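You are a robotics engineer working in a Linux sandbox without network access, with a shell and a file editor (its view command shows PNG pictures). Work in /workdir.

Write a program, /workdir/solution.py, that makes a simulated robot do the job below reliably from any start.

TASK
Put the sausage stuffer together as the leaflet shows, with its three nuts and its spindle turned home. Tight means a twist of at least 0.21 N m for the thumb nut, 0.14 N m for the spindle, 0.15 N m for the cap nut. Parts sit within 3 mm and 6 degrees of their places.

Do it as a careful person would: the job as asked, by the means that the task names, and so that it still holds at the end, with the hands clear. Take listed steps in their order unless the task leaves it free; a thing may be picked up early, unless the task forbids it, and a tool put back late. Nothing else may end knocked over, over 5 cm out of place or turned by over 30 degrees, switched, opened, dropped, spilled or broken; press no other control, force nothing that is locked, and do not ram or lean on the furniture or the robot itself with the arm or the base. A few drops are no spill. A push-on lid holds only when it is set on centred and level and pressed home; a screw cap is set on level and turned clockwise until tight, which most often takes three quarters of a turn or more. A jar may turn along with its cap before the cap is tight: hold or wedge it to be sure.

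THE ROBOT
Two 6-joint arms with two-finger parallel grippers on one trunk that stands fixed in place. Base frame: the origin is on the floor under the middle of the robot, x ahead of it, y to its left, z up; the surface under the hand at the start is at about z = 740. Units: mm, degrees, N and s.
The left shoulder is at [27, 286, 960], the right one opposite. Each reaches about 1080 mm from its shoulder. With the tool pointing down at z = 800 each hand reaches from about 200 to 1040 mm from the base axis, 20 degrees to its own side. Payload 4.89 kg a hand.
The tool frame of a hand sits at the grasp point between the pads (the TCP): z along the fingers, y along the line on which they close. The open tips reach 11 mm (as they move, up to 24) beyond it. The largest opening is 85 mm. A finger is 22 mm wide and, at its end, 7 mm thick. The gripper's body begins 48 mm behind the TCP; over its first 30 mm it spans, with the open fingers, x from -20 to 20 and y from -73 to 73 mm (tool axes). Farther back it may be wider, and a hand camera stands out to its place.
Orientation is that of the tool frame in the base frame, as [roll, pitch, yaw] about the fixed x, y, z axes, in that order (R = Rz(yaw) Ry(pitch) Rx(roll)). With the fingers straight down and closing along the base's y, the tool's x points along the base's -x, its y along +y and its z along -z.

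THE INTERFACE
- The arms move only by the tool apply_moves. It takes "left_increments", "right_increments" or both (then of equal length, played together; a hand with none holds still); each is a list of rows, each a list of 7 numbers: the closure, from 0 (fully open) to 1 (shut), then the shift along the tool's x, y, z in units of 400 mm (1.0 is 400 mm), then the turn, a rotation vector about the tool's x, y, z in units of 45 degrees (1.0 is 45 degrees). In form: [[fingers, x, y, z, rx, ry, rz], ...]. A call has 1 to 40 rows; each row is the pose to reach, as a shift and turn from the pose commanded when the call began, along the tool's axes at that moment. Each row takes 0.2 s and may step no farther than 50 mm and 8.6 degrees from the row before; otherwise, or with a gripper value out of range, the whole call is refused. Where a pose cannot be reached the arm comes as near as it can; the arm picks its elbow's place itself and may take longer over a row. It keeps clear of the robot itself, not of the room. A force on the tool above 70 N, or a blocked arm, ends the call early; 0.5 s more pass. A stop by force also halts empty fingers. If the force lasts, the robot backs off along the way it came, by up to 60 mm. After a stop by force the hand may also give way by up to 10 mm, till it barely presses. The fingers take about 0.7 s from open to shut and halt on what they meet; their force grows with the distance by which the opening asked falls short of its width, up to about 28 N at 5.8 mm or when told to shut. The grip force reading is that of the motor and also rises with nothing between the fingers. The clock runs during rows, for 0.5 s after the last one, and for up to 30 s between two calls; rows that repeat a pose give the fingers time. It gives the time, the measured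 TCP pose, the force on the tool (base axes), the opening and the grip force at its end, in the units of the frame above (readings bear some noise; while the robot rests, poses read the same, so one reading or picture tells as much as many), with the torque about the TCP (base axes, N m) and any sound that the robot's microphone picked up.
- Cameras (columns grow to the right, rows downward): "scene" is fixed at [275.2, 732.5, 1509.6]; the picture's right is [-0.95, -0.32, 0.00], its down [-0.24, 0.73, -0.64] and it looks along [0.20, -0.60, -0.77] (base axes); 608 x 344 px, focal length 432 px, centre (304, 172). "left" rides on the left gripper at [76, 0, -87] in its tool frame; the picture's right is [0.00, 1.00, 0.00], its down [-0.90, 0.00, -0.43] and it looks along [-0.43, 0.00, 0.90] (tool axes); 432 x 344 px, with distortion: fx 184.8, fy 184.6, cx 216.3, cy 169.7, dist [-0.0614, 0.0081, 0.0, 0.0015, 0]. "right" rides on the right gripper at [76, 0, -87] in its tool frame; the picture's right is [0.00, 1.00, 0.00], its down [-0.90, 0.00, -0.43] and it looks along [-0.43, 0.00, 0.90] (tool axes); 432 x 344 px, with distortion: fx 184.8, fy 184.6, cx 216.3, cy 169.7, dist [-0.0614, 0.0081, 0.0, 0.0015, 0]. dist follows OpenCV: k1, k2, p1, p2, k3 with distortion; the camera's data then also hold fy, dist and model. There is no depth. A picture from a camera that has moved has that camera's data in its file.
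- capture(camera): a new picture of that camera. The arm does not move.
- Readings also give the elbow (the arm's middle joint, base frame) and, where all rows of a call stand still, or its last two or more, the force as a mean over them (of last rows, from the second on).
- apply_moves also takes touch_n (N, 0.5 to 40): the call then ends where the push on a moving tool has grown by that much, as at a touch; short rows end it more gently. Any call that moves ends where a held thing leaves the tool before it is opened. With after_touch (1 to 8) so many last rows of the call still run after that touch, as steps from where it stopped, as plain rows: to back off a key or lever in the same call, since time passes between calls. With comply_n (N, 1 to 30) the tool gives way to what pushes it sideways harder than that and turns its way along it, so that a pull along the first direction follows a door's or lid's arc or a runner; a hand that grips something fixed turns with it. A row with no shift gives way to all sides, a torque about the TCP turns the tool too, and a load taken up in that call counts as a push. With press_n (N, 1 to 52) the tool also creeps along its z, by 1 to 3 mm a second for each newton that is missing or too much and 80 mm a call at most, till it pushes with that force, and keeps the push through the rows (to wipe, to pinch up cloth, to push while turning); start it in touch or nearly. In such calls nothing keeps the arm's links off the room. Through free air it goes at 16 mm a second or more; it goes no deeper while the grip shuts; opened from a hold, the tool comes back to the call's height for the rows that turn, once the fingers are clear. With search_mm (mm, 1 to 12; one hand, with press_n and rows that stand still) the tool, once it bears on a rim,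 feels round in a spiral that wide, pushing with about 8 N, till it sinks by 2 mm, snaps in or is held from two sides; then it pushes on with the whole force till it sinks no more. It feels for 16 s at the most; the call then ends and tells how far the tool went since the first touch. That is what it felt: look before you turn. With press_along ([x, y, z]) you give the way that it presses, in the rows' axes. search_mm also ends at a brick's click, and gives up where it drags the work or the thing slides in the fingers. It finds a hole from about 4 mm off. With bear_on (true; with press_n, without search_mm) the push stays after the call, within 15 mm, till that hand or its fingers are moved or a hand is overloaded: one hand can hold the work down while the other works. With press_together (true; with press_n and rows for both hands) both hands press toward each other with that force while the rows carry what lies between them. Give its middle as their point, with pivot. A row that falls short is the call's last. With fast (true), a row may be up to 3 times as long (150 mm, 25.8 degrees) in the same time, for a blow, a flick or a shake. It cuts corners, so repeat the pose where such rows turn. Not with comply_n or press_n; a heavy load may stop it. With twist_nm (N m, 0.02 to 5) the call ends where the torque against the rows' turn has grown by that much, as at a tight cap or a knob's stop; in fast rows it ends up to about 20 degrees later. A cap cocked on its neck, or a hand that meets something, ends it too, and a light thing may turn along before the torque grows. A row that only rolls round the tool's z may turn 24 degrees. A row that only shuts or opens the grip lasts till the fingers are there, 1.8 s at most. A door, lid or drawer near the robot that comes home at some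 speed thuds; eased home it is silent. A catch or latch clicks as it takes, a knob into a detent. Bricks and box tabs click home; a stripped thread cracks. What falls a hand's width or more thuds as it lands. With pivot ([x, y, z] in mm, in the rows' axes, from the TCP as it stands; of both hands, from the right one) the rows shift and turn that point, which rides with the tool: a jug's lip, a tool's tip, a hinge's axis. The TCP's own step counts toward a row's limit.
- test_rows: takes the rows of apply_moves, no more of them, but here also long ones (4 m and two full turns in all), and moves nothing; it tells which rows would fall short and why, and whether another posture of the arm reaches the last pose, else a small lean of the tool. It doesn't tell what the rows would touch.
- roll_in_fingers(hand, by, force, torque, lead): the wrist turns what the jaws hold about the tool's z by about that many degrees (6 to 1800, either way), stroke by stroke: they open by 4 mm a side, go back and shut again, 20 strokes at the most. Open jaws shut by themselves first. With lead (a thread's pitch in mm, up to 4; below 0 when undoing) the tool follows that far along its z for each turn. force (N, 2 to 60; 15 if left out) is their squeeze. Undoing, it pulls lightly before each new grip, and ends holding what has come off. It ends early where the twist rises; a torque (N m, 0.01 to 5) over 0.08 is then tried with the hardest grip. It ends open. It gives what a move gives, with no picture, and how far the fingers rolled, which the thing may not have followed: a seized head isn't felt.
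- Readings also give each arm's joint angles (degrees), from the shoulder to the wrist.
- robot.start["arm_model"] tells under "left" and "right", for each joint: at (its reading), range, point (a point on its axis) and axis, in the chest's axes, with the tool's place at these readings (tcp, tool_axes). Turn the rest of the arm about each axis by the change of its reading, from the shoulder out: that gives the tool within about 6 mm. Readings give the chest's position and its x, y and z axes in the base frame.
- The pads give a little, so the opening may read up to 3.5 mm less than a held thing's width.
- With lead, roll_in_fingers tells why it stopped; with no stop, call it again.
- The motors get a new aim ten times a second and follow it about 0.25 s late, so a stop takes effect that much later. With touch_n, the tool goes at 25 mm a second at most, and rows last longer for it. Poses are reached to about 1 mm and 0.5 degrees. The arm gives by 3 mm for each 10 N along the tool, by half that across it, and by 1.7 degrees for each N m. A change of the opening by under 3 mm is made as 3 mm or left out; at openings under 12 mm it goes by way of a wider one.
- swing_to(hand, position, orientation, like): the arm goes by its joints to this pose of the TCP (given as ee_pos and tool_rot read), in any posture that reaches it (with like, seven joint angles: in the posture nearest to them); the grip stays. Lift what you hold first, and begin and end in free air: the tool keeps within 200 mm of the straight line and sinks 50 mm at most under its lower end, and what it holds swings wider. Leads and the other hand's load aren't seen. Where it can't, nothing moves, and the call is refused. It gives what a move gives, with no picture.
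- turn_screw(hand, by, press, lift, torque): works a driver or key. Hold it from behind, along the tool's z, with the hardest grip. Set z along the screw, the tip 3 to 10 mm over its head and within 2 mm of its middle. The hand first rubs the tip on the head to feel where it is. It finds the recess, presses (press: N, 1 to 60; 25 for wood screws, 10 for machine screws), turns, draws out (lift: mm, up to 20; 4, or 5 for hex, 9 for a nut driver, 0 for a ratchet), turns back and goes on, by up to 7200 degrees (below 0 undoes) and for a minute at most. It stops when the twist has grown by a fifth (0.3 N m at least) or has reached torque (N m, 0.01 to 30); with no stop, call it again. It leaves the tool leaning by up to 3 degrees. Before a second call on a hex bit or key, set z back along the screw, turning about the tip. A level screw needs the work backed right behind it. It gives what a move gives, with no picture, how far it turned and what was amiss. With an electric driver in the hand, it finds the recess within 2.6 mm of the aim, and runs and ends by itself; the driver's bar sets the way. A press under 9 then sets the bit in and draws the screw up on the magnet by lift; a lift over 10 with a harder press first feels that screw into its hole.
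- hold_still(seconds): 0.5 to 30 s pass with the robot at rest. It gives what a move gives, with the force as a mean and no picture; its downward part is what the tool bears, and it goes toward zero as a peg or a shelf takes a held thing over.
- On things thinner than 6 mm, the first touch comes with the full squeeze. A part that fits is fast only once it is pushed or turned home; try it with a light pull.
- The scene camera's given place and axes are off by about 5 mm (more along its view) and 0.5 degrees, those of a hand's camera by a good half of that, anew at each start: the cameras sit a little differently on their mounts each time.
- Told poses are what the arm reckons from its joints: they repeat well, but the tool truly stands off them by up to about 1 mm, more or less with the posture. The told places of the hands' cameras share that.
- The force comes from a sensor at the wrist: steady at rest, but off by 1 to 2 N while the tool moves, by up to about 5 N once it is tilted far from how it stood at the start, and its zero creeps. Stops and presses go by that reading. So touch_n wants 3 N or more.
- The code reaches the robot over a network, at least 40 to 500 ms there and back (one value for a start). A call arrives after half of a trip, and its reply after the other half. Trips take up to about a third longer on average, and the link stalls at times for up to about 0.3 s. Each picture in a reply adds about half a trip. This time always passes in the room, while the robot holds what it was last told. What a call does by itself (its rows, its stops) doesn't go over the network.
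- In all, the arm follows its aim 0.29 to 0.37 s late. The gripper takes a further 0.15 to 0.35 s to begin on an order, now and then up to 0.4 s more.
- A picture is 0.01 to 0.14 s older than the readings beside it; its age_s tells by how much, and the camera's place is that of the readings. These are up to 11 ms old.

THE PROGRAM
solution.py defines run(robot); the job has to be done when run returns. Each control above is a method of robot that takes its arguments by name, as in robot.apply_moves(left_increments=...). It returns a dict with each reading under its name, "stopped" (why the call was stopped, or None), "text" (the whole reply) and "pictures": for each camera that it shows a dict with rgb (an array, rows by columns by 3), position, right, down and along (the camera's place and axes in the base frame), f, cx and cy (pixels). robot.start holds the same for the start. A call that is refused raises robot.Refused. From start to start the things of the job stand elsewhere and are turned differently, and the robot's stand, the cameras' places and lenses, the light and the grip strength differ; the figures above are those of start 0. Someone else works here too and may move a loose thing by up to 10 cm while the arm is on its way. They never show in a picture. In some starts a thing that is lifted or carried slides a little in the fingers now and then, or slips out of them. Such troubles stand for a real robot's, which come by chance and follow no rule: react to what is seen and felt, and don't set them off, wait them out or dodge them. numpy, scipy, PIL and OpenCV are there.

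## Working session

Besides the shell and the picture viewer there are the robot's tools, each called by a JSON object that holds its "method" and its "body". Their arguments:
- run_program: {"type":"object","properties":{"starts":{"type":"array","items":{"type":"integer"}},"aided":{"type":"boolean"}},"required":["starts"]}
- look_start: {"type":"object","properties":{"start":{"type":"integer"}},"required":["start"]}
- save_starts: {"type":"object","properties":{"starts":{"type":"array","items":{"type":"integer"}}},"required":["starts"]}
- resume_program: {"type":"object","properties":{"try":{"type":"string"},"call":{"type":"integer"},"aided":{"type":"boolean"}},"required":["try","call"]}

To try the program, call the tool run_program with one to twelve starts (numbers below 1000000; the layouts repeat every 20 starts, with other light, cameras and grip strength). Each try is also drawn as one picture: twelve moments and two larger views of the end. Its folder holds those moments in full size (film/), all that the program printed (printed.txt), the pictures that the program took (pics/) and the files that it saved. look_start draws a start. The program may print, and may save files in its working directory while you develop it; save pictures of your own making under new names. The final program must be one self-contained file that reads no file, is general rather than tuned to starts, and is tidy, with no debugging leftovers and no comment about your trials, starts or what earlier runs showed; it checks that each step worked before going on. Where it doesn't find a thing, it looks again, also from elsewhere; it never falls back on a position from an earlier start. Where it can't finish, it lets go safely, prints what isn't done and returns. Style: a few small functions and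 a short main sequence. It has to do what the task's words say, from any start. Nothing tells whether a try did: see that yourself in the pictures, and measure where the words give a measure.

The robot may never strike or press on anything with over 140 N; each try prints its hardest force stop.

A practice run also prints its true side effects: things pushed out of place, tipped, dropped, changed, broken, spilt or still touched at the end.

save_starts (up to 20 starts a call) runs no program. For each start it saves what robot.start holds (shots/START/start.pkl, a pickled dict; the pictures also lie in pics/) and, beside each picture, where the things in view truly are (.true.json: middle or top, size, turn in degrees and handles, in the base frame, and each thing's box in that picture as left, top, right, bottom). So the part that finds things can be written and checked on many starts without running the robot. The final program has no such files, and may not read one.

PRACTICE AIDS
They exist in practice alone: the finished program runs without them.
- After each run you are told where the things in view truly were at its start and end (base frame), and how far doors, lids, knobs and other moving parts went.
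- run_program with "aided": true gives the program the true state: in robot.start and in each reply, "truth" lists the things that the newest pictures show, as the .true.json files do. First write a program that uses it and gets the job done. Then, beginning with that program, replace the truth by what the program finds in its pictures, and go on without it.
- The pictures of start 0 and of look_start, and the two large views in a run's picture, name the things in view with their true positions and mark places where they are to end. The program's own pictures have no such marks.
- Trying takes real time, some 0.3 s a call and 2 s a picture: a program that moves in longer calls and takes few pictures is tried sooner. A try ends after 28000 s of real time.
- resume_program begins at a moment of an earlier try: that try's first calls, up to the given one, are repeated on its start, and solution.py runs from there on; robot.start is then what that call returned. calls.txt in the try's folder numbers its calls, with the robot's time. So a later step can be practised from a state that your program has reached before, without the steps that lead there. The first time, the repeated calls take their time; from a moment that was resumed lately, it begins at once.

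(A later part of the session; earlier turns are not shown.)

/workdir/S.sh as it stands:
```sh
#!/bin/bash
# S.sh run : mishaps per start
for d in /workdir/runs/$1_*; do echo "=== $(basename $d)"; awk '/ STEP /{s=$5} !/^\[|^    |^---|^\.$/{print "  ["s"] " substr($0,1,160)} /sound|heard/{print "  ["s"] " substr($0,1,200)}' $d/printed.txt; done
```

```bash
cd /workdir; ./S.sh 028; for d in runs/028_*; do echo $d; grep 'roll_' $d/printed.txt | sed -E "s/.*'lead': ([0-9.]+).*p=\[[^,]*, [^,]*, ([0-9.]+)\].*rolled: ([0-9.]+) . strokes: ([0-9]+)(.*)/\1 z\2 r\3\5/; s/ . stopped: the twist at the wrist rose to the torque asked/ T/" | tr '\n' ';'; echo; done
```

```text
=== 028_start60
  [cap] The sausage stuffer is put together.
=== 028_start62
  [piston] something is in the right hand's way
  [cap] The sausage stuffer is put together.
=== 028_start63
  [cap] The sausage stuffer is put together.
=== 028_start66
  [cap] The sausage stuffer is put together.
=== 028_start72
  [cap] The sausage stuffer is put together.
=== 028_start75
  [yoke] the yoke isn't in its seat
  [thumb] the right arm doesn't reach its aim
  [cap] The sausage stuffer is put together.
=== 028_start78
  [cap] The sausage stuffer is put together.
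=== 028_start79
  [thumb] the thumb nut slipped out of the fingers
  [cap] The sausage stuffer is put together.
runs/028_start60
1.25 z945.2 r1050.0;1.25 z941.4 r992.0 T for;1.25 z944.5 r1050.0;1.25 z940.0 r992.0 T for;2.0 z979.5 r1050.0;2.0 z977.0 r967.0 T for;1.25 z1011.0 r1050.0;1.25 z1007.2 r967.0 T for;
runs/028_start62
1.25 z945.4 r1050.0;1.25 z940.9 r992.0 T for;1.25 z946.5 r1050.0;1.25 z942.6 r992.0 T for;2.0 z980.8 r1050.0;2.0 z973.9 r966.0 T for;1.25 z1012.1 r1050.0;1.25 z1007.2 r992.0 T for;
runs/028_start63
1.25 z945.4 r1050.0;1.25 z942.2 r992.0 T for;1.25 z944.6 r1050.0;1.25 z942.1 r992.0 T for;2.0 z980.7 r1050.0;2.0 z975.2 r966.0 T for;1.25 z1011.1 r1050.0;1.25 z1006.6 r966.0 T for;
runs/028_start66
1.25 z944.4 r1050.0;1.25 z940.6 r997.0 T for;1.25 z944.6 r1050.0;1.25 z942.4 r997.0 T for;2.0 z981.3 r1050.0;2.0 z975.9 r971.0 T for;1.25 z1011.3 r1050.0;1.25 z1009.4 r971.0 T for;
runs/028_start72
1.25 z945.8 r1050.0;1.25 z941.5 r995.0 T for;1.25 z945.1 r1050.0;1.25 z941.1 r1051.0;1.25 z940.7 r132.0 T for;2.0 z979.8 r1050.0;2.0 z975.3 r969.0 T for;1.25 z1011.7 r1050.0;1.25 z1007.2 r975.0 T for;
runs/028_start75
1.25 z944.6 r1050.0;1.25 z942.4 r996.0 T for;1.25 z944.9 r1050.0;1.25 z942.0 r996.0 T for;2.0 z981.4 r1050.0;2.0 z974.2 r970.0 T for;1.25 z1012.0 r1050.0;1.25 z1008.5 r976.0 T for;
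runs/028_start78
1.25 z944.7 r1050.0;1.25 z943.3 r1017.0 T for;1.25 z943.8 r1050.0;1.25 z941.7 r1017.0 T for;2.0 z981.3 r1050.0;2.0 z975.7 r966.0 T for;1.25 z1012.2 r1050.0;1.25 z1007.6 r991.0 T for;
runs/028_start79
1.25 z944.7 r1050.0;1.25 z941.5 r997.0 T for;1.25 z943.7 r1050.0;1.25 z941.8 r999.0 T for;2.0 z980.6 r1050.0;2.0 z975.1 r972.0 T for;1.25 z1012.1 r1050.0;1.25 z1007.9 r972.0 T for;
```

```bash
cd /workdir; wc -l src/*.py; cat build.sh; cat S.sh L.sh; cat src/a_geom.py src/b_parts.py
```

```text
  186 src/a_geom.py
  136 src/b_parts.py
  134 src/c_vision.py
   88 src/d_spot.py
  104 src/e_arm.py
  166 src/f_bench.py
  283 src/g_steps.py
 1097 total
#!/bin/bash
# build.sh [dev files...]
cd /workdir; cat src/*.py > solution.py; for f in "$@"; do cat dev/$f.py >> solution.py; done; python3 -m py_compile solution.py
#!/bin/bash
# S.sh run : mishaps per start
for d in /workdir/runs/$1_*; do echo "=== $(basename $d)"; awk '/ STEP /{s=$5} !/^\[|^    |^---|^\.$/{print "  ["s"] " substr($0,1,160)} /sound|heard/{print "  ["s"] " substr($0,1,200)}' $d/printed.txt; done
#!/bin/bash
# L.sh run first last [width] [pattern]
grep -v '^\.$\|^---\|^     blue' /workdir/runs/$1/printed.txt | grep -E "${5:-.}" | sed -E "s,; the commanded pose is now the measured one,,; s,stopped in row [0-9]+ .[a-z]+ hand.: ,,; s,it sank and bears again. or is held from two sides,SANK,; s,the (left|right) tool went since the first touch:,went,; s, t=\[[^]]*\],,; s, +, ,g" | cut -c1-${4:-200} | sed -n "$2,$3p"
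"""Puts the sausage stuffer together in the order of its leaflet.

Every part is a small model of boxes and cylinders. Colour tells roughly where it lies, the model's
edges are then fitted to the hand cameras' pictures, on the table, in the fingers and once in place.
Poses are 4 x 4 matrices; units are mm, degrees, N and N m.
"""
import cv2
import numpy as np
from scipy.spatial.transform import Rotation

X, Y, Z = np.eye(3)
TABLE = 740.0


class Failed(Exception):
    """A step didn't work."""


# ---------------------------------------------------------------- geometry

def unit(v):
    return v / (np.linalg.norm(v, axis=-1, keepdims=True) + 1e-12)


def heading(degrees):
    return np.array([np.cos(np.radians(degrees)), np.sin(np.radians(degrees)), 0.0])


def azimuth(v):
    return np.degrees(np.arctan2(v[1], v[0]))


def shift(*v):
    pose = np.eye(4)
    pose[:3, 3] = np.hstack(v)
    return pose


def turn(vector):
    pose = np.eye(4)
    pose[:3, :3] = cv2.Rodrigues(np.radians(np.asarray(vector, float)))[0]
    return pose


def turn_of(pose):
    return Rotation.from_matrix(pose[:3, :3]).as_rotvec(degrees=True)


def place_of(pose):
    return pose[:3, 3].copy()


def inverse(pose):
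    return np.linalg.inv(pose)


def carry(pose, points):
    return points @ pose[:3, :3].T + pose[:3, 3]


def swing(a, b):
    """The shortest turn that takes direction a to direction b, as a rotation vector."""
    axis = np.cross(a, b)
    return unit(axis) * np.degrees(np.arctan2(np.linalg.norm(axis), a @ b))


def downward(place, yaw, lean=(0, 0, 0)):
    """The tool pose with the fingers down and the camera on the side `yaw`, then leant."""
    return shift(place) @ turn(lean) @ turn(Z * (yaw + 180)) @ turn(Y * 180)


class Solid:
    """A box, or a cylinder along its own z with a bore and a taper."""

    def __init__(self, pose, half, bore=None, taper=0.0):
        self.pose, self.half, self.bore, self.taper = pose, np.array(half, float), bore, taper

    def moved(self, pose):
        return Solid(pose @ self.pose, self.half, self.bore, self.taper)

    def distance(self, points):
        q = carry(inverse(self.pose), points)
        d = np.abs(q) - self.half
        if self.bore is not None:
            r = np.hypot(q[..., 0], q[..., 1])
            d = np.stack([np.maximum(r - self.half[0], self.bore - r if self.bore else -99), d[..., 2]], -1)
        return np.linalg.norm(np.maximum(d, 0), axis=-1) + np.minimum(d.max(-1), 0)

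    def skin(self, spacing=5.5):
        """Points all over the solid's surface."""
        steps = [np.linspace(-half, half, int(2 * half / spacing) + 2) for half in self.half]
        points = carry(self.pose, np.stack(np.meshgrid(*steps), -1).reshape(-1, 3))
        depth = -self.distance(points)
        return points[(depth > -0.5) & (depth < (0.5 if self.bore is None else spacing))]

    def hides(self, points, eye):
        """Whether the solid stands between each point and the eye."""
        back = inverse(self.pose)
        p = carry(back, points)
        d = carry(back, eye) - p + 1e-9
        half = self.half - min(0.4 + abs(self.taper), self.half.min() / 2)
        ends = np.sort([(-half - p) / d, (half - p) / d], axis=0)
        first, last = np.maximum(ends[0].max(1), 0), np.minimum(ends[1].min(1), 1)
        if self.bore is None:
            return first < last
        p, d = p[:, :2], d[:, :2]
        middle = -(p * d).sum(1) / (d * d).sum(1)
        span = np.sqrt(np.maximum(middle ** 2 - ((p * p).sum(1) - half[0] ** 2) / (d * d).sum(1), 0))
        first, last = np.maximum(first, middle - span), np.minimum(last, middle + span)
        widest = np.maximum(*(np.linalg.norm(p + d * t[:, None], axis=1) for t in (first, last)))
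        return (first < last) & (widest > self.bore + 0.4)

    def edges(self, eye):
        """Rows of point, direction and 1 for an outline or 0 for a crease, as seen from the eye."""
        eye = carry(inverse(self.pose), eye)
        rows = np.vstack(self._box_edges(eye) if self.bore is None else self._round_edges(eye))
        return np.column_stack([carry(self.pose, rows[:, :3]), rows[:, 3:6] @ self.pose[:3, :3].T, rows[:, 6]])

    @staticmethod
    def _line(a, b, outline):
        count = int(np.clip(np.linalg.norm(b - a) / 3, 2, 24))
        t = (np.arange(count)[:, None] + 0.7) / (count + 0.4)
        return np.column_stack([a + (b - a) * t, np.tile([*unit(b - a), outline], (count, 1))])

    def _box_edges(self, eye):
        lines = []
        for i, j, k in ((0, 1, 2), (1, 2, 0), (2, 0, 1)):
            for s, t in ((1, 1), (1, -1), (-1, 1), (-1, -1)):
                a, b = np.zeros((2, 3))
                a[[i, j, k]], b[[i, j, k]] = self.half[[i, j, k]] * [[-1, s, t], [1, s, t]]
                faces = int(s * eye[j] > self.half[j]) + int(t * eye[k] > self.half[k])
                if faces:
                    lines.append(self._line(a, b, faces == 1))
        return lines or [np.zeros((0, 7))]

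    def _round_edges(self, eye):
        radius, _, height = self.half
        lines = []
        for end in (-1, 1):
            for r, outward in ((radius + end * self.taper, 1), (self.bore, -1))[:1 + (self.bore > 0)]:
                angle = np.linspace(0, 2 * np.pi, int(np.clip(2 * r, 12, 60)), endpoint=False)
                c, s, zero = np.cos(angle), np.sin(angle), 0 * angle
                wall, face = outward * (c * eye[0] + s * eye[1] - r) > 0, end * eye[2] > height
                lines.append(np.column_stack([r * c, r * s, zero + end * height, -s, c, zero, wall != face])[wall | face])
        away = np.hypot(eye[0], eye[1])
        for side in (-1, 1) if away > radius + 1 else ():
            out = heading(azimuth(eye) + side * np.degrees(np.arccos(radius / away)))
            lines.append(self._line(out * (radius - self.taper) - Z * height, out * (radius + self.taper) + Z * height, 1))
        return lines


def box(x0, x1, y0, y1, z0, z1):
    return Solid(shift((x0 + x1) / 2, (y0 + y1) / 2, (z0 + z1) / 2), np.abs([x1 - x0, y1 - y0, z1 - z0]) / 2)


def cylinder(z0, z1, radius, bore=0.0, taper=0.0, x=0.0):
    return Solid(shift(x, 0, (z0 + z1) / 2), (radius, radius, (z1 - z0) / 2), bore, taper)


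def moved(solids, pose):
    return [solid.moved(pose) for solid in solids]


def middle_of(solids):
    return np.average([place_of(solid.pose) for solid in solids], axis=0, weights=[solid.half.prod() for solid in solids])


def skin_of(solids):
    return np.vstack([solid.skin() for solid in solids])


def distances(points, solids, within=30):
    """The points' distances from each of the solids that are near."""
    low, high = points.min(0), points.max(0)
    return [solid.distance(points) for solid in solids if solid.distance((low + high) / 2) < np.linalg.norm(high - low) / 2 + within]


def clearance(points, solids, within=30):
    return min([within] + [gap.min() for gap in distances(points, solids, within)])


def apart(a, b):
    """How far two poses' origins are from each other, and the angle between their z axes."""
    return np.linalg.norm(place_of(a) - place_of(b)), np.linalg.norm(swing(a[:3, 2], b[:3, 2]))


# ---------------------------------------------------------------- the parts
# The stand's frame: origin on the table under the barrel, x toward a rod, the outlet along -y.
# Each part's frame: z along the way it is put on, origin at the end that goes first.

ROD = 66.0
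OUTLET = shift(0, -68, 32) @ turn(X * 90)
TRAY_SOLIDS = [box(-160, 160, -140, 140, 0, 4)] + [
    solid for s in (-1, 1) for solid in (box(s * 156, s * 160, -140, 140, 0, 14), box(-160, 160, s * 136, s * 140, 0, 14))]
SHAPES = {
    "stand": [box(-89.7, 89.7, -94.7, 59.7, 3, 11), cylinder(11, 52, 46), cylinder(52, 62.5, 46, 40.8),
              cylinder(51, 52, 11.5), cylinder(-23, 0, 17.1, 11.8).moved(OUTLET)]
    + [solid for s in (-1, 1) for solid in (
        cylinder(11, 158, 6.5, x=s * ROD), cylinder(158, 186, 3.7, x=s * ROD),
        box(s * 20, s * 32, -73.6, -66, 11, 41), box(s * 20, s * 32, -87, -79.3, 11, 41))],
    "tube": [cylinder(0, 25.7, 10), cylinder(25.7, 29, 15.8), cylinder(29, 104.3, 8.85, taper=-0.7), cylinder(106.4, 106.5, 5.8)],
    "clip": [box(-25.5, 25.5, -2.5, 2.5, 30, 57), box(-25.5, -11, -2.5, 2.5, 2, 30), box(11, 25.5, -2.5, 2.5, 2, 30)],
    "ring": [cylinder(0.8, 4.6, 39.9, 30.1)],
    "barrel": [cylinder(0, 84, 40.1, 37), cylinder(1, 54.3, 37.1)],
    "piston": [cylinder(0.3, 13.4, 36.5), cylinder(13.4, 35.5, 10.9)],
    "cover": [cylinder(0, 6, 36.5, 12), cylinder(6, 10, 42.8, 12), cylinder(10, 21.5, 19.6, 12)],
    "yoke": [box(-81.7, 81.7, -14.8, 14.8, 0, 15.7), cylinder(15.6, 15.7, 7.4)] + [cylinder(15.6, 15.7, 4.4, x=s * ROD) for s in (-1, 1)],
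    "thumb nut": [cylinder(-0.3, 12.6, 13.95, 4.1, taper=-0.1)],
    "spindle": [cylinder(0, 58.7, 6.8), cylinder(58.7, 72, 13), cylinder(72, 86, 5.8), cylinder(86, 97.4, 3.8)],
    "hand grip": [cylinder(0, 11, 35.9, 30.7), cylinder(0, 5, 27.5, 12.9), cylinder(0, 16, 13, 7.6)],
    "cap nut": [cylinder(0.9, 16.2, 12.9, taper=-0.1)],
    "blue tray": TRAY_SOLIDS + [box(-92, -78, -95, -35, 4, 18), box(-108, -104, 10, 110, 4, 12), box(-66, -62, 10, 110, 4, 12),
                                box(20, 26, -79, -49, 4, 25), box(92, 98, -79, -49, 4, 25)],
    "green tray": TRAY_SOLIDS + [cylinder(4, 24, 12, 8.5).moved(shift(0, -5, 0))],
}


def lying(height, middle):
    return shift(0, 0, height) @ turn(Y * 90) @ shift(0, 0, -middle)


def is_lying(pose):
    return abs(pose[2, 2]) < 0.5


# Hue, saturation and brightness: the usual value of each and how far it strays.
COLOURS = {
    "red": (5, 7, 0.8, 0.25, 0.6, 0.6), "orange": (18.5, 5, 0.73, 0.13, 0.75, 0.4), "yellow": (44, 8, 0.78, 0.2, 0.7, 0.5),
    "white": (35, 999, 0.15, 0.14, 0.9, 0.35), "black": (30, 999, 0.17, 0.15, 0.25, 0.2), "steel": (35, 60, 0.15, 0.15, 0.5, 0.4),
    "meat": (11, 7, 0.5, 0.15, 0.4, 0.2), "blue": (225, 30, 0.45, 0.3, 0.5, 0.5), "green": (110, 35, 0.4, 0.28, 0.45, 0.5),
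    "wood": (31, 9, 0.53, 0.16, 0.55, 0.45),
}

# Each thing's colour, and the ways it may rest: pose over the table, height of its clearest outline,
# and the turn about the vertical after which it looks the same.
ON_TRAY, ON_RAILS = shift(0, 0, 4), shift(0, 0, 12)
LOOKS = {
    "stand": ("red", [(np.eye(4), 10.5, 360)]),
    "blue tray": ("blue", [(np.eye(4), 12, 180)]),
    "green tray": ("green", [(np.eye(4), 12, 180)]),
    "barrel": ("meat", [(ON_TRAY, 88, 0)]),
    "ring": ("orange", [(ON_RAILS, 16.5, 0), (ON_TRAY, 8.5, 0)]),
    "piston": ("white", [(ON_TRAY, 17, 0)]),
    "cover": ("red", [(ON_TRAY, 13, 0)]),
    "yoke": ("red", [(shift(0, 0, 3), 17, 180)]),
    "hand grip": ("black", [(ON_TRAY, 14, 0)]),
    "tube": ("white", [(lying(20, 53), 20, 360)]),
    "clip": ("yellow", [(ON_TRAY, 61, 180), (lying(6.5, 29) @ turn(Z * 90), 8.5, 360)]),
    "thumb nut": ("yellow", [(ON_TRAY, 16, 0)]),
    "cap nut": ("yellow", [(ON_TRAY, 20, 0)]),
    "spindle": ("steel", [(lying(17, 49), 17, 360), (ON_TRAY, 75, 0)]),
}


# The leaflet's steps: the part, its seat in the stand's frame, and how deep it goes in before it is turned.
STEPS = [
    ("tube", OUTLET @ shift(0, 0, -25.5), 25.5), ("clip", shift(0, -76.45, 14), 27), ("ring", shift(0, 0, 52), 0),
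    ("barrel", shift(0, 0, 57), 5.5), ("piston", shift(0, 0, 112), 30), ("cover", shift(0, 0, 136), 6),
    ("yoke", shift(0, 0, 158), 28), ("thumb nut", shift(ROD, 0, 174), 4.5), ("thumb nut", shift(-ROD, 0, 174), 4.5),
    ("spindle", shift(0, 0, 150.6), 12), ("hand grip", shift(0, 0, 223), 26), ("cap nut", shift(0, 0, 239), 2.5),
]
# Pitch, and a twist with a margin over the one asked for. Each thread takes six turns.
THREADS = {"thumb nut": (1.25, 0.3), "spindle": (2.0, 0.22), "cap nut": (1.25, 0.21)}
THREAD_TURNS = 6

# The width between the pads, and places for the finger tips in the part's frame, the best first.
END_GRIPS = {
    "clip": (5, [(0, 0, 42)]), "ring": (11, [(0, y, z) for z in (-4.5, 0.8) for y in (35, -35)]),
    "barrel": (79.5, [(0, 0, 55), (0, 0, 66)]), "piston": (22, [(0, 0, 20)]), "cover": (39.7, [(0, 0, 12)]),
    "yoke": (30, [(x, 0, z) for x in (0, -22, 22, -40, 40) for z in (3, 7, 11)]), "thumb nut": (29.8, [(0, 0, 3), (0, 0, 7)]),
    "spindle": (27.7, [(0, 0, 59)]), "hand grip": (75, [(0, 0, 2), (0, 0, 5)]), "cap nut": (26.6, [(0, 0, 4), (0, 0, 8)]),
}
SIDE_GRIPS = {
    "tube": (18, [(depth, 0, z) for depth in (8, 5) for z in (62, 68, 58, 76, 84)]),
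    "spindle": (13, [(depth, 0, z) for depth in (7, 4) for z in (32, 40, 24, 16)]),
    "clip": (51, [(1.7, 0, 26)]),
}


def tip_reach(opening):
    """How far the finger tips stand beyond the TCP."""
    return 11 + 57.15 * (np.sqrt(1 - (opening / 114.3 - 0.0924) ** 2) - 0.759)


def finger_solids(opening):
    """Tips, fingers and knuckles, in the tool's frame."""
    tip, pad = tip_reach(opening), opening / 2
    return [solid for s in (-1, 1) for solid in (
        box(-11, 11, s * pad, s * (pad + 7), tip - 11, tip), box(-11, 11, s * pad, s * (pad + 13), tip - 38, tip - 11),
        box(-17, 17, s * (pad + 1.5), s * (pad + 31), -48, tip - 40))]


def hand_solids(opening):
    """The fingers with their links, the gripper's body, the wrist and the camera, in the tool's frame."""
    links, body = 50 + opening * 0.3, 64 + opening * 0.12
    return finger_solids(opening) + [
        box(-20, 20, -links, links, -62, -46), box(-20, 20, -body, body, -96, -62), cylinder(-240, -96, 40),
        box(-54, -30, -16, 16, -116, -80), box(38, 98, -20, 20, -125, -80)]


def grips(name, from_side):
    """The part's width and the tool's poses for holding it, in its frame."""
    width, places = (SIDE_GRIPS if from_side else END_GRIPS)[name]
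    ways = [turn(Y * -90) @ turn(Z * yaw) for yaw in (180, 0)] if from_side else [np.eye(4)]
    return width, [shift(place) @ way @ downward(Z * tip_reach(width), 0) for way in ways for place in places]


def dipped(name, grip):
    """The grip as it is at the seat. A finger on the ring stops at the cup's rim, so its far side is dipped in first."""
    if name != "ring":
        return grip
    return shift(Z * 17) @ turn(unit(np.cross(place_of(grip), Z)) * 9) @ grip


def stances(name, pose, grip):
    """The tool's poses for a grip on a part at `pose`, wherever the part looks the same."""
    if is_lying(grip):
        plumb = min(np.arange(0, 360, 0.5), key=lambda spin: (pose @ turn(Z * spin) @ grip)[2, 2])
        return [pose @ turn(Z * (plumb + lean)) @ grip for lean in ((0,) if name == "clip" else (0, -12, 12, -24, 24))]
    return [pose @ turn(Z * spin) @ grip for spin in range(0, 360, 180 if name in ("clip", "yoke") else 6)]
```

```bash
cd /workdir; cat src/e_arm.py src/f_bench.py
```

```text
# ---------------------------------------------------------------- moving an arm

class Arm:
    """One arm, moved to poses in the base frame, and the part that it holds."""

    def __init__(self, robot, side):
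        self.robot, self.side, self.sign = robot, side, 1 if side == "left" else -1
        self.mount, self.stand = np.zeros(6), None
        self.closure, self.part, self.held, self.width = 0.0, None, None, None
        self.read(robot.start)
        self.parked = self.vacated = self.over([400, 100 + 480 * self.sign, TABLE + 330])

    def read(self, reply):
        self.pose = shift(reply[self.side + "_ee_pos"])
        self.pose[:3, :3] = Rotation.from_euler("xyz", reply[self.side + "_tool_rot"], degrees=True).as_matrix()
        self.aim = self.pose
        self.opening, self.force = reply[self.side + "_width"], np.array(reply[self.side + "_contact_force"])
        return reply

    def wrist(self, pose):
        """The pose's lean, its yaw, and the wrist's angle for it, which is 0 with the camera toward the arm."""
        lean = swing(-Z, pose[:3, 2])
        out = pose[:2, 3] - [60, 420 * self.sign]
        middle = azimuth(out) + self.sign * np.degrees(np.arcsin(133 / max(np.linalg.norm(out), 140))) + 180
        angle = (azimuth((turn(-lean) @ pose)[:3, 0]) - middle + 180) % 360 - 180
        return lean, middle + angle, angle

    def over(self, place, angle=0):
        """The pose with the fingers down at a place and the wrist at that angle."""
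        _, yaw, now = self.wrist(downward(place, 0))
        return downward(place, yaw - now + angle)

    def path(self, goal):
        """Poses on a straight line to the goal that keep the wrist within its range."""
        (lean0, yaw0, _), (lean1, yaw1, _) = self.wrist(self.aim), self.wrist(goal)
        start, way = place_of(self.aim), place_of(goal) - place_of(self.aim)
        count = int(max(np.linalg.norm(way) / 40, (abs(yaw1 - yaw0) + np.linalg.norm(lean1 - lean0)) / 8)) + 1
        return [downward(start + way * t, yaw0 + (yaw1 - yaw0) * t, lean0 + (lean1 - lean0) * t)
                for t in np.arange(1, count + 1) / count]

    def play(self, poses, **options):
        """Runs through the poses; gives what stopped the arm, if anything did."""
        steps = [inverse(self.aim) @ pose for pose in poses]
        rows = [[self.closure, *map(float, place_of(step) / 400), *map(float, turn_of(step) / 45)] for step in steps]
        reply = self.read(self.robot.apply_moves(**{self.side + "_increments": rows}, **options))
        if self.part and self.opening < self.width - 3:
            part, self.part = self.part, None
            raise Failed(f"the {part} slipped out of the fingers")
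        return reply["stopped"] or ""

    def move(self, goal, rest=0, **options):
        """Goes straight to the goal; tells whether it got there without a touch."""
        poses = self.path(goal)
        while poses:
            batch, poses = poses[:18], poses[18:]
            if self.play(batch + ([] if poses else batch[-1:] * rest), **options):
                if options:
                    return False
                raise Failed(f"the {self.side} arm was stopped on its way")
            if apart(self.pose, batch[-1])[0] > 12:
                raise Failed(f"the {self.side} arm doesn't reach its aim")
            if poses or not rest:
                self.aim = batch[-1]
        return True

    def slide(self, way, **options):
        return self.move(shift(way) @ self.aim, **options)

    def approach(self, goal):
        """Goes slowly to a goal near other things, and corrects what is left."""
        if not self.move(goal, touch_n=7):
            raise Failed(f"something is in the {self.side} hand's way")
        for _ in range(3):
            self.move(goal, rest=2)
            left = inverse(goal) @ self.pose
            if max(np.linalg.norm(place_of(left)), np.linalg.norm(turn_of(left))) < 0.35:
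                break

    def press(self, way, force, poses=None, **options):
        """Pushes along a direction of the base frame."""
        return self.play(poses or [self.aim] * 3, press_n=force, press_along=(way @ self.aim[:3, :3]).tolist(), **options)

    def fingers(self, opening):
        self.closure = float(np.clip(1 - opening / 85, 0, 1))
        self.play([self.aim] * 2)

    def let_go(self, play=7):
        self.part = None
        self.fingers(self.opening + 2 * play)

    def roll(self, degrees, pitch, torque):
        """Screws on what is between the jaws; gives how far the fingers rolled and why they stopped."""
        reply = self.read(self.robot.roll_in_fingers(hand=self.side, by=degrees, lead=pitch, torque=torque))
        self.closure = float(np.clip(1 - self.opening / 85, 0, 1))
        return reply["fingers rolled"], reply["stopped"]

    def load(self):
        """The held part's solids, in the tool's frame."""
        return moved(SHAPES[self.part], self.held) if self.part else []

    def look(self):
        return View(self.robot.capture(camera=self.side)["pictures"][self.side], self.mount, self.pose, self.opening)


# ---------------------------------------------------------------- what is on the table

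WORK_AREA = np.array([[140.0, -560.0], [900.0, 780.0]])
OVER_LOOSE_THINGS = TABLE + 120
LEVEL = [4, 4, 1e-3, 1e-3, 1e-3, 4]


class Bench:
    """The arms, the loose things as they were last seen, and the stand with what is built on it."""

    def __init__(self, robot):
        self.arms = Arm(robot, "left"), Arm(robot, "right")
        self.wanted = [name for name, _, _ in STEPS]
        self.built = list(SHAPES["stand"])
        self.loose, self.misses, self.surveys, self.top = [], [], 0, 0

    def other(self, arm):
        return self.arms[arm is self.arms[0]]

    def stuffer(self, arm):
        return moved(self.built, arm.stand)

    def obstacles(self, arm):
        table = box(0, 1200, -900, 900, 0, TABLE)
        return [table, *self.stuffer(arm), *(solid for name, pose in self.loose for solid in moved(SHAPES[name], pose))]

    def floors(self):
        """The stand's plate and the trays' bottoms."""
        return [self.stuffer(self.arms[0])[0], *(SHAPES[name][0].moved(pose) for name, pose in self.loose if "tray" in name)]

    def safe_height(self, arm):
        """The TCP's height at which the hand and its load pass over everything."""
        return TABLE + self.top + 25 + skin_of(finger_solids(arm.opening) + arm.load())[:, 2].max()

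    def rise(self, arm):
        if arm.aim[2, 3] < self.safe_height(arm):
            arm.slide(Z * (self.safe_height(arm) - arm.aim[2, 3]))

    def travel(self, arm, goal):
        """Goes to the place over the goal at a safe height."""
        self.rise(arm)
        arm.move(shift(Z * max(self.safe_height(arm) - goal[2, 3], 0)) @ goal, rest=3)

    def park(self, arm):
        if apart(arm.pose, arm.parked)[0] > 10:
            self.travel(arm, arm.parked)

    def descend(self, arm, goal):
        """Goes to the goal, but no lower than over the loose things; by way of a safe height unless it is near."""
        goal = shift(Z * max(OVER_LOOSE_THINGS - goal[2, 3], 0)) @ goal
        hand, things = skin_of(hand_solids(arm.opening) + arm.load()), self.stuffer(arm)
        if apart(arm.aim, goal)[0] > 60 or min(clearance(carry(pose, hand), things) for pose in arm.path(goal)) < 12:
            self.travel(arm, goal)
            if clearance(carry(goal, hand), things) < 12:
                return
            if not arm.move(goal, touch_n=7):
                raise Failed(f"something is in the {arm.side} hand's way")
        arm.move(goal, rest=3)

    def view(self, arm, place, angle):
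        """A picture from a place, or from as little above it as the stand allows."""
        hand, goal = skin_of(hand_solids(arm.opening) + arm.load()), arm.over(place, angle)
        while clearance(carry(goal, hand), self.stuffer(arm)) < 12:
            goal = shift(Z * 15) @ goal
        self.descend(arm, goal)
        return arm.look()

    def overview(self, arm):
        """Four pictures of the arm's side of the table, from other places each time."""
        self.park(self.other(arm))
        dx, dy, yaw = ((50, 50, 205), (0, 0, 180), (-50, -50, 155))[self.surveys % 3]
        views = []
        for x, y in ((385, 360), (560, 360), (560, 140), (385, 140)):
            self.travel(arm, downward([x + dx, 140 + y * arm.sign + dy, TABLE + 290], yaw))
            views.append(arm.look())
        return views

    def measure_stand(self, arm, views):
        """Finds the stand in the views, then takes its place and the camera's seat from straight above it."""
        guesses = [fit(self.built, pose, views, LEVEL) for _, pose in spot("stand", views, WORK_AREA, 3)]
        former, arm.stand = arm.stand, max(guesses, key=lambda guess: guess[1])[0]
        place = place_of(arm.stand) * [1, 1, 0] + Z * (self.safe_height(arm) + 10)
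        views = [self.view(arm, place, angle) for angle in (-100, 0, 100)]
        arm.stand, quality = fit(self.built, arm.stand, views, LEVEL, reaches=(7, 5, 4, 3, 2, 1.5, 1.5), mount_spread=[4, 4, 6, 0.5, 0.5, 0.5])
        if quality < 0.3:
            arm.stand = former
            raise Failed("the stand wasn't found")

    def stand_in_place(self, arm, view, within):
        """Whether the view shows the stand where it was measured, within so many mm and degrees."""
        pose, quality = fit(self.built, arm.stand, [view], LEVEL, moved(arm.load(), view.tool))
        change = inverse(arm.stand) @ pose
        return quality > 0.35 and np.linalg.norm([place_of(change), 2 * turn_of(change)]) < within

    def survey(self):
        """Looks over the whole table with both hands and notes the stand, the trays and the parts still wanted."""
        views = []
        self.surveys += 1
        for arm in self.arms[::-1]:
            arm.fingers(85)
            own = self.overview(arm)
            if arm.stand is None or not self.stand_in_place(arm, own[-1], 4.5):
                self.measure_stand(arm, own)
            views += own
        self.loose, taken = [], self.stuffer(self.arms[0])
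        for name in LOOKS:
            count = 1 if "tray" in name else self.wanted.count(name)
            guesses = recognise(name, views, WORK_AREA, count=4, rise=1e-3) if count else []
            for sure, pose in sorted(guesses, key=lambda guess: -guess[0] * self.doubt(name, guess[1])):
                solids = moved(SHAPES[name], pose)
                if count and sure * self.doubt(name, pose) > 0.008 and clearance(middle_of(solids)[None], taken) > 4:
                    count -= 1
                    self.loose.append((name, pose @ turn(Z * 180 * ("tray" in name and pose[0, 0] < 0))))
                    taken = taken + solids * ("tray" not in name)

    def doubt(self, name, pose):
        """A factor that is 0 far from the trays and on the leaflet behind them, and falls when a closer look found nothing."""
        middle, floors = middle_of(moved(SHAPES[name], pose)), self.floors()
        near = "tray" in name or clearance(middle[None], floors, 200) < 130 and middle[0] < floors[-1].pose[0, 3] + 220
        return near * 0.3 ** sum(missed == name and apart(pose, place)[0] < 30 for missed, place in self.misses)

    def close_views(self, arm, name, pose):
        """Two pictures of a part from opposite sides, across it if it is long."""
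        middle = middle_of(moved(SHAPES[name], pose))
        place = np.array([*middle[:2], max(OVER_LOOSE_THINGS, middle[2] + 100)])
        across = arm.wrist(downward(place, azimuth(pose[:3, 2]) + 90))[2] if is_lying(pose) else 90
        angles = np.clip([across % 180, across % 180 - 180], -150, 150)
        return [self.view(arm, place, angle) for angle in sorted(angles, key=lambda a: abs(a - arm.wrist(arm.aim)[2]))]

    def settle(self, name, pose, views):
        """Sets the pose down on what is under it, which tells the height better than pictures do, and fits the rest anew."""
        skin = carry(pose, skin_of(SHAPES[name]))
        foot = skin[skin[:, 2] < skin[:, 2].min() + 1].mean(0) - Z if is_lying(pose) else place_of(pose)
        levels = [floor.pose[2, 3] + floor.half[2] for floor in self.floors() if floor.distance(np.append(foot[:2], floor.pose[2, 3])) < 0]
        levels = (levels or [TABLE]) + [TABLE + ON_RAILS[2, 3]] * (name == "ring")
        drop = min(np.array(levels) - foot[2], key=abs)
        if name == "tube" or drop < -9:
            return pose
        tilt = 2 if is_lying(pose) and name != "clip" else 1e-3
        return fit(SHAPES[name], shift(Z * drop) @ pose, views, [3, 3, 1e-3, tilt, tilt, 3])[0]

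    def locate(self, name):
        """The exact pose of a loose part, and the arm on its side."""
        if name not in dict(self.loose):
            raise Failed(f"the {name} wasn't found")
        _, guess = self.loose.pop([found for found, _ in self.loose].index(name))
        for _ in range(3):
            middle = middle_of(moved(SHAPES[name], guess))
            arm = self.arms[int(middle[1] < self.arms[0].stand[1, 3])]
            self.park(self.other(arm))
            arm.fingers(85)
            views = self.close_views(arm, name, guess)
            for view in views if name == "spindle" else ():
                view.dim_highlights()
            found = [(sure, np.linalg.norm(middle_of(moved(SHAPES[name], pose)) - middle), pose)
                     for sure, pose in recognise(name, views, middle[:2] + [[-170], [170]], self.stuffer(arm))]
            sure, off, pose = max(found, key=lambda entry: entry[0] / (1 + entry[1] / 250))
            if sure < 0.02:
                break
            if off < 20 and abs(pose[:3, 2] @ guess[:3, 2]) > 0.85:
                return arm, self.settle(name, pose, views)
            guess = pose
        self.misses.append((name, guess))
        raise Failed(f"the {name} isn't where it was seen")
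```

```bash
cd /workdir; cat src/g_steps.py
```

```text
# ---------------------------------------------------------------- taking a part

def best_stance(arm, poses, width, opening, things):
    """The tool pose that keeps the hand, shut and open, clearest of the things and the wrist nearest its middle, with its cost."""
    hand = skin_of(hand_solids(opening) + finger_solids(width)[::3])

    def cost(pose):
        lean, _, angle = arm.wrist(pose)
        crowding = sum(max(8 - gap.min(), 0) ** 2 / 8 + 2 * np.maximum(2 - gap, 0).sum() for gap in distances(carry(pose, hand), things))
        return crowding + np.linalg.norm(lean) / 3 + (angle / 120) ** 2 + 5 * max(abs(angle) - 160, 0)

    return min(((cost(pose), pose) for pose in poses), key=lambda entry: entry[0])


def seat_stance(bench, arm, name, seat, grip, width):
    return best_stance(arm, stances(name, arm.stand @ seat, dipped(name, grip)), width, min(width + 14, 85), bench.stuffer(arm))


def choose_grip(bench, arm, name, pose, seat):
    """The part's width, and the jaws' opening and tool's pose that suit both its place and its seat."""
    width, options = grips(name, is_lying(pose))
    plans = []
    for rank, grip in enumerate(options):
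        depth = place_of(grip) @ grip[:3, 2]
        later = seat_stance(bench, arm, name, seat, grip, width)[0] if is_lying(seat) == is_lying(pose) else 0
        for play in (8, 5, 2.5):
            opening = min(width + 2 * play, 85)
            cost, tool = best_stance(arm, stances(name, pose, grip), width, opening, bench.obstacles(arm))
            plans.append((cost + later + 0.6 * rank - 2 * depth + 20 / play, opening, tool))
    return width, *min(plans, key=lambda plan: plan[0])[1:]


def grasp(arm, name, pose, tool, width):
    """Goes round the part, sees that it is still there, and shuts the fingers on it."""
    arm.approach(tool)
    seen, quality = fit(SHAPES[name], pose, [arm.look()], [2, 2, 0.5, 0.3, 0.3, 2], axes=tool)
    if quality < 0.25 or apart(seen, pose)[0] > 5:
        raise Failed(f"the {name} has been moved")
    missed = place_of(inverse(arm.pose) @ tool) * [1, 0, 1]
    arm.fingers(width - 9)
    if abs(arm.opening - width) > 2.2:
        arm.let_go()
        raise Failed(f"the fingers didn't get the {name}")
    arm.part, arm.held, arm.width = name, shift(missed) @ inverse(tool) @ pose, arm.opening


def measure_held(arm):
    """Looks whether the held part has slid or swung between the pads, and notes where it is now.

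    The clip is edge-on to the camera, so only touch can tell that for it.
    """
    view = arm.look()
    if arm.part != "clip":
        pads = shift(Z * (tip_reach(arm.width) - 6))
        slides = (0, 0, 0), (6, 0, 0), (-6, 0, 0), (0, 6, 0), (5, 5, 0), (-5, 5, 0), (0, 0, 11), (0, 0, -11)
        starts = [arm.pose @ pads @ shift(x, 0, z) @ turn(Y * swung) @ inverse(pads) @ arm.held for x, z, swung in slides]
        pose, quality = best_fit(SHAPES[arm.part], starts, [view], [3, 0.3, 3, 0.3, 3, 0.3], axes=arm.pose)
        off, angle = apart(pose, starts[0])
        if quality > 0.35 and (off > 2.2 or angle > 3):
            arm.held = inverse(arm.pose) @ pose
    return view


def hand_over(bench, giver):
    """Passes a part that is held from its side to the other hand, which takes it from its end."""
    taker, name = bench.other(giver), giver.part
    width, (grip, *_) = grips(name, False)
    pose = shift(450, 0, TABLE + 310) @ turn(X * -45 * taker.sign) @ shift(-place_of(grip))
    bench.travel(giver, giver.over([450, 100 * giver.sign, TABLE + 300]))
    measure_held(giver)
    giver.move(stances(name, pose, inverse(giver.held))[0], rest=3)
    pose = giver.pose @ giver.held
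    tool = best_stance(taker, stances(name, pose, grip), width, 60, moved(hand_solids(giver.opening + 20), giver.pose))[1]
    taker.move(tool @ shift(Z * -140))
    views = []
    for back, spin in ((70, 50), (30, -50)):
        taker.approach(tool @ shift(Z * -back) @ turn(Z * spin))
        views.append(taker.look())
    starts = [pose @ shift(Z * along) for along in (0, -6, 6)]
    seen, _ = best_fit(SHAPES[name], starts, views, [3] * 6, moved(finger_solids(giver.opening), giver.pose))
    tool = min(stances(name, seen, grip), key=lambda stance: np.linalg.norm(turn_of(inverse(tool) @ stance)))
    taker.move(tool @ shift(Z * -30))
    taker.fingers(width + 16)
    grasp(taker, name, seen, tool, width)
    giver.let_go(10)
    giver.move(giver.aim @ shift(Z * -70))
    bench.park(giver)
    return taker


def pick_up(bench, arm, name, pose, seat):
    """Takes a part from where it lies so that it can go to its seat; gives the arm that holds it."""
    width, opening, tool = choose_grip(bench, arm, name, pose, seat)
    bench.descend(arm, tool)
    arm.fingers(opening)
    grasp(arm, name, pose, tool, width)
    if apart(pose, arm.stand @ seat)[0] < 35:
        arm.slide((arm.stand @ seat)[:3, 2] * 40)
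    else:
        arm.vacated = tool
    bench.rise(arm)
    return hand_over(bench, arm) if is_lying(pose) and not is_lying(seat) else arm


def clear_hands(bench):
    """Draws the empty hands back, and sets what a hand holds down at the place that it last vacated."""
    for arm in sorted(bench.arms, key=lambda arm: bool(arm.part)):
        if arm.part:
            bench.travel(arm, arm.vacated)
            arm.slide(Z * (TABLE - arm.aim[2, 3]), touch_n=4)
            arm.let_go()
        if arm.pose[2, 2] > -0.85:
            arm.move(arm.aim @ shift(Z * -50))
        bench.park(arm)


# ---------------------------------------------------------------- putting it on

def line_up(bench, arm, seat, depth, aside):
    """Brings the held part to just before the way into its seat; gives the tool's pose for the seated part.

    `aside` shifts that pose the way in which the part can slide between the pads.
    """
    def plan():
        goal = seat_stance(bench, arm, arm.part, seat, inverse(arm.held), arm.width)[1]
        out = (arm.stand @ seat)[:3, 2]
        goal = shift(np.cross(goal[:3, 1], out) * aside) @ goal
        return goal, shift(out * (depth + 12)) @ goal

    bench.travel(arm, plan()[1])
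    if not bench.stand_in_place(arm, measure_held(arm), 2.5):
        bench.measure_stand(arm, bench.overview(arm))
    for _ in range(4):
        held, (goal, before) = arm.held, plan()
        if np.linalg.norm(turn_of(inverse(arm.aim) @ goal)) > 12 or np.linalg.norm((before - arm.aim)[:2, 3]) > 15:
            bench.travel(arm, before)
        arm.approach(before)
        measure_held(arm)
        if arm.held is held:
            return goal
    raise Failed(f"the {arm.part} keeps sliding in the fingers")


def push_in(arm, goal, way, search):
    """Pushes the held part toward the goal, feeling round if it meets a rim; tells whether it went in."""
    def short():
        return (place_of(goal) - place_of(arm.pose)) @ way

    arm.slide(way * (short() + 8), touch_n=5)
    if short() > 2:
        arm.press(way, 8, [arm.aim] * 12)
    if search and short() > 2:
        if "sank" not in arm.press(way, 9, search_mm=search) and short() > 2:
            return False
        arm.slide(way * (short() + 8), touch_n=5)
    return short() < 9


def lay_in_ring(arm, goal):
    """Dips the ring into the cup, pushes it to the far wall, drops it, and sweeps in what may have stayed on the rim."""
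    inward = unit((place_of(goal @ arm.held) - place_of(goal)) * [1, 1, 0])
    arm.move(shift(-inward - Z * 15) @ goal, touch_n=4)
    arm.slide(inward * 3.5 + Z * 0.5, touch_n=3.5)
    arm.let_go()
    arm.slide(inward * 14, touch_n=3.5)


def catch_thread(arm):
    """Gives the held part its first third of a turn; tells whether it then withstands a light pull."""
    axis = arm.pose @ arm.held
    arm.press(-Z, 4, [axis @ turn(Z * -angle) @ inverse(axis) @ arm.aim for angle in range(8, 121, 8)])
    return not arm.slide(Z * 5, touch_n=4)


def tighten(arm, name, seat, left):
    """Screws a part down to its seat till the twist is reached; `left` is about how many degrees that takes."""
    pitch, torque = THREADS[name]
    grip = grips(name, False)[1][0]
    while left > -900:
        arm.move(arm.over(carry(seat, place_of(grip)) + Z * pitch * max(left, 0) / 360), rest=2)
        rolled, stopped = arm.roll(1800, pitch, torque)
        left -= max(rolled, 200)
        if stopped and "torque asked" in stopped and left < 600:
            return
    raise Failed(f"the {name} doesn't get tight")


def put_on(bench, arm, seat, depth):
    """Puts the held part into its seat, screws it home if it has a thread, and lets go of it."""
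    name, threaded = arm.part, arm.part in THREADS
    start = seat @ shift(Z * THREADS[name][0] * THREAD_TURNS) if threaded else seat
    bench.top = max(bench.top, skin_of(moved(SHAPES[name], start))[:, 2].max())
    for aside, search in ((0, 0 if threaded else 3), (0, 4), (5, 4), (-5, 4)):
        goal = line_up(bench, arm, start, depth, aside)
        way = -(arm.stand @ seat)[:3, 2]
        if name == "ring":
            return lay_in_ring(arm, goal)
        if push_in(arm, goal, way, search):
            if not threaded:
                arm.press(way, 10)
                return arm.let_go()
            if catch_thread(arm):
                arm.let_go()
                return tighten(arm, name, arm.stand @ seat, THREAD_TURNS * 360 - 120)
        arm.slide(-way * (depth + 12))
    raise Failed(f"the {name} doesn't go into its seat")


def is_seated(pose, seat):
    off, tilt = apart(pose, seat)
    return off < 3.5 and tilt < 5


def find_at_seat(bench, arm, name, seat, just_put):
    """The part's pose if it is seen in or just before its seat, else None; looks from one side after another."""
    def seen():
        return quality > 0.3 if just_put else quality > 0.42 and max(tint(name, pose, view, stuffer) for view in views) > 0.09

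    stuffer, spread = bench.stuffer(arm), [2, 2, 3, 3, 3, 1]
    if just_put:
        arm.move(shift(Z * 60) @ arm.aim, rest=3)
    skin = carry(seat, skin_of(SHAPES[name]))
    place = np.append(skin.mean(0)[:2], skin[:, 2].max() + 70)
    views = [arm.look() if just_put else bench.view(arm, place, 0)]
    for angle in (-100, 100, None):
        pose, quality = fit(SHAPES[name], seat, views, spread, stuffer, axes=seat)
        if seen() and is_seated(pose, seat):
            return pose
        if angle:
            views.append(bench.view(arm, place, angle))
    starts = [seat @ shift(Z * out) for out in range(0, 31, 6)]
    pose, quality = best_fit(SHAPES[name], starts, views, [5, 5, 4, 8, 8, 3], stuffer, seat)
    return pose if seen() else None


def recover(bench, name, seat):
    """After a mishap, looks whether the part is at its seat, and screws it home if it is on its thread."""
    clear_hands(bench)
    arm = bench.arms[0]
    seat = arm.stand @ seat
    pose = find_at_seat(bench, arm, name, seat, False)
    if pose is not None and name in THREADS and np.linalg.norm((pose - seat)[:2, 3]) < 4:
        arm.fingers(END_GRIPS[name][0] + 14)
        tighten(arm, name, seat, max(pose[2, 3] - seat[2, 3], 0) / THREADS[name][0] * 360)
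        pose = find_at_seat(bench, arm, name, seat, True)
    return arm, pose


def assemble(bench, name, seat, depth):
    """One step of the leaflet; after a mishap it goes on from wherever the part is then."""
    bench.top = skin_of(bench.built)[:, 2].max()
    for attempt in range(6):
        try:
            arm, pose = recover(bench, name, seat) if attempt and bench.loose else (None, None)
            if pose is None:
                if attempt or not bench.loose:
                    bench.survey()
                arm, pose = bench.locate(name)
            if not is_seated(pose, arm.stand @ seat):
                arm = pick_up(bench, arm, name, pose, seat)
                put_on(bench, arm, seat, depth)
                pose = find_at_seat(bench, arm, name, arm.stand @ seat, True)
            if pose is not None and is_seated(pose, arm.stand @ seat):
                bench.built += moved(SHAPES[name], seat)
                return bench.wanted.remove(name)
            print(f"the {name} isn't in its seat")
        except Failed as mishap:
            print(mishap)
    raise Failed(f"the {name} can't be put on")


def run(robot):
    bench = Bench(robot)
    try:
        for name, seat, depth in STEPS:
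            assemble(bench, name, seat, depth)
        print("The sausage stuffer is put together.")
    except (Failed, robot.Refused) as reason:
        print(f"Stopped: {reason}. Not put on: {', '.join(bench.wanted)}.")
    try:
        clear_hands(bench)
    except (Failed, robot.Refused) as reason:
        print(f"The hands may not be clear: {reason}.")
```

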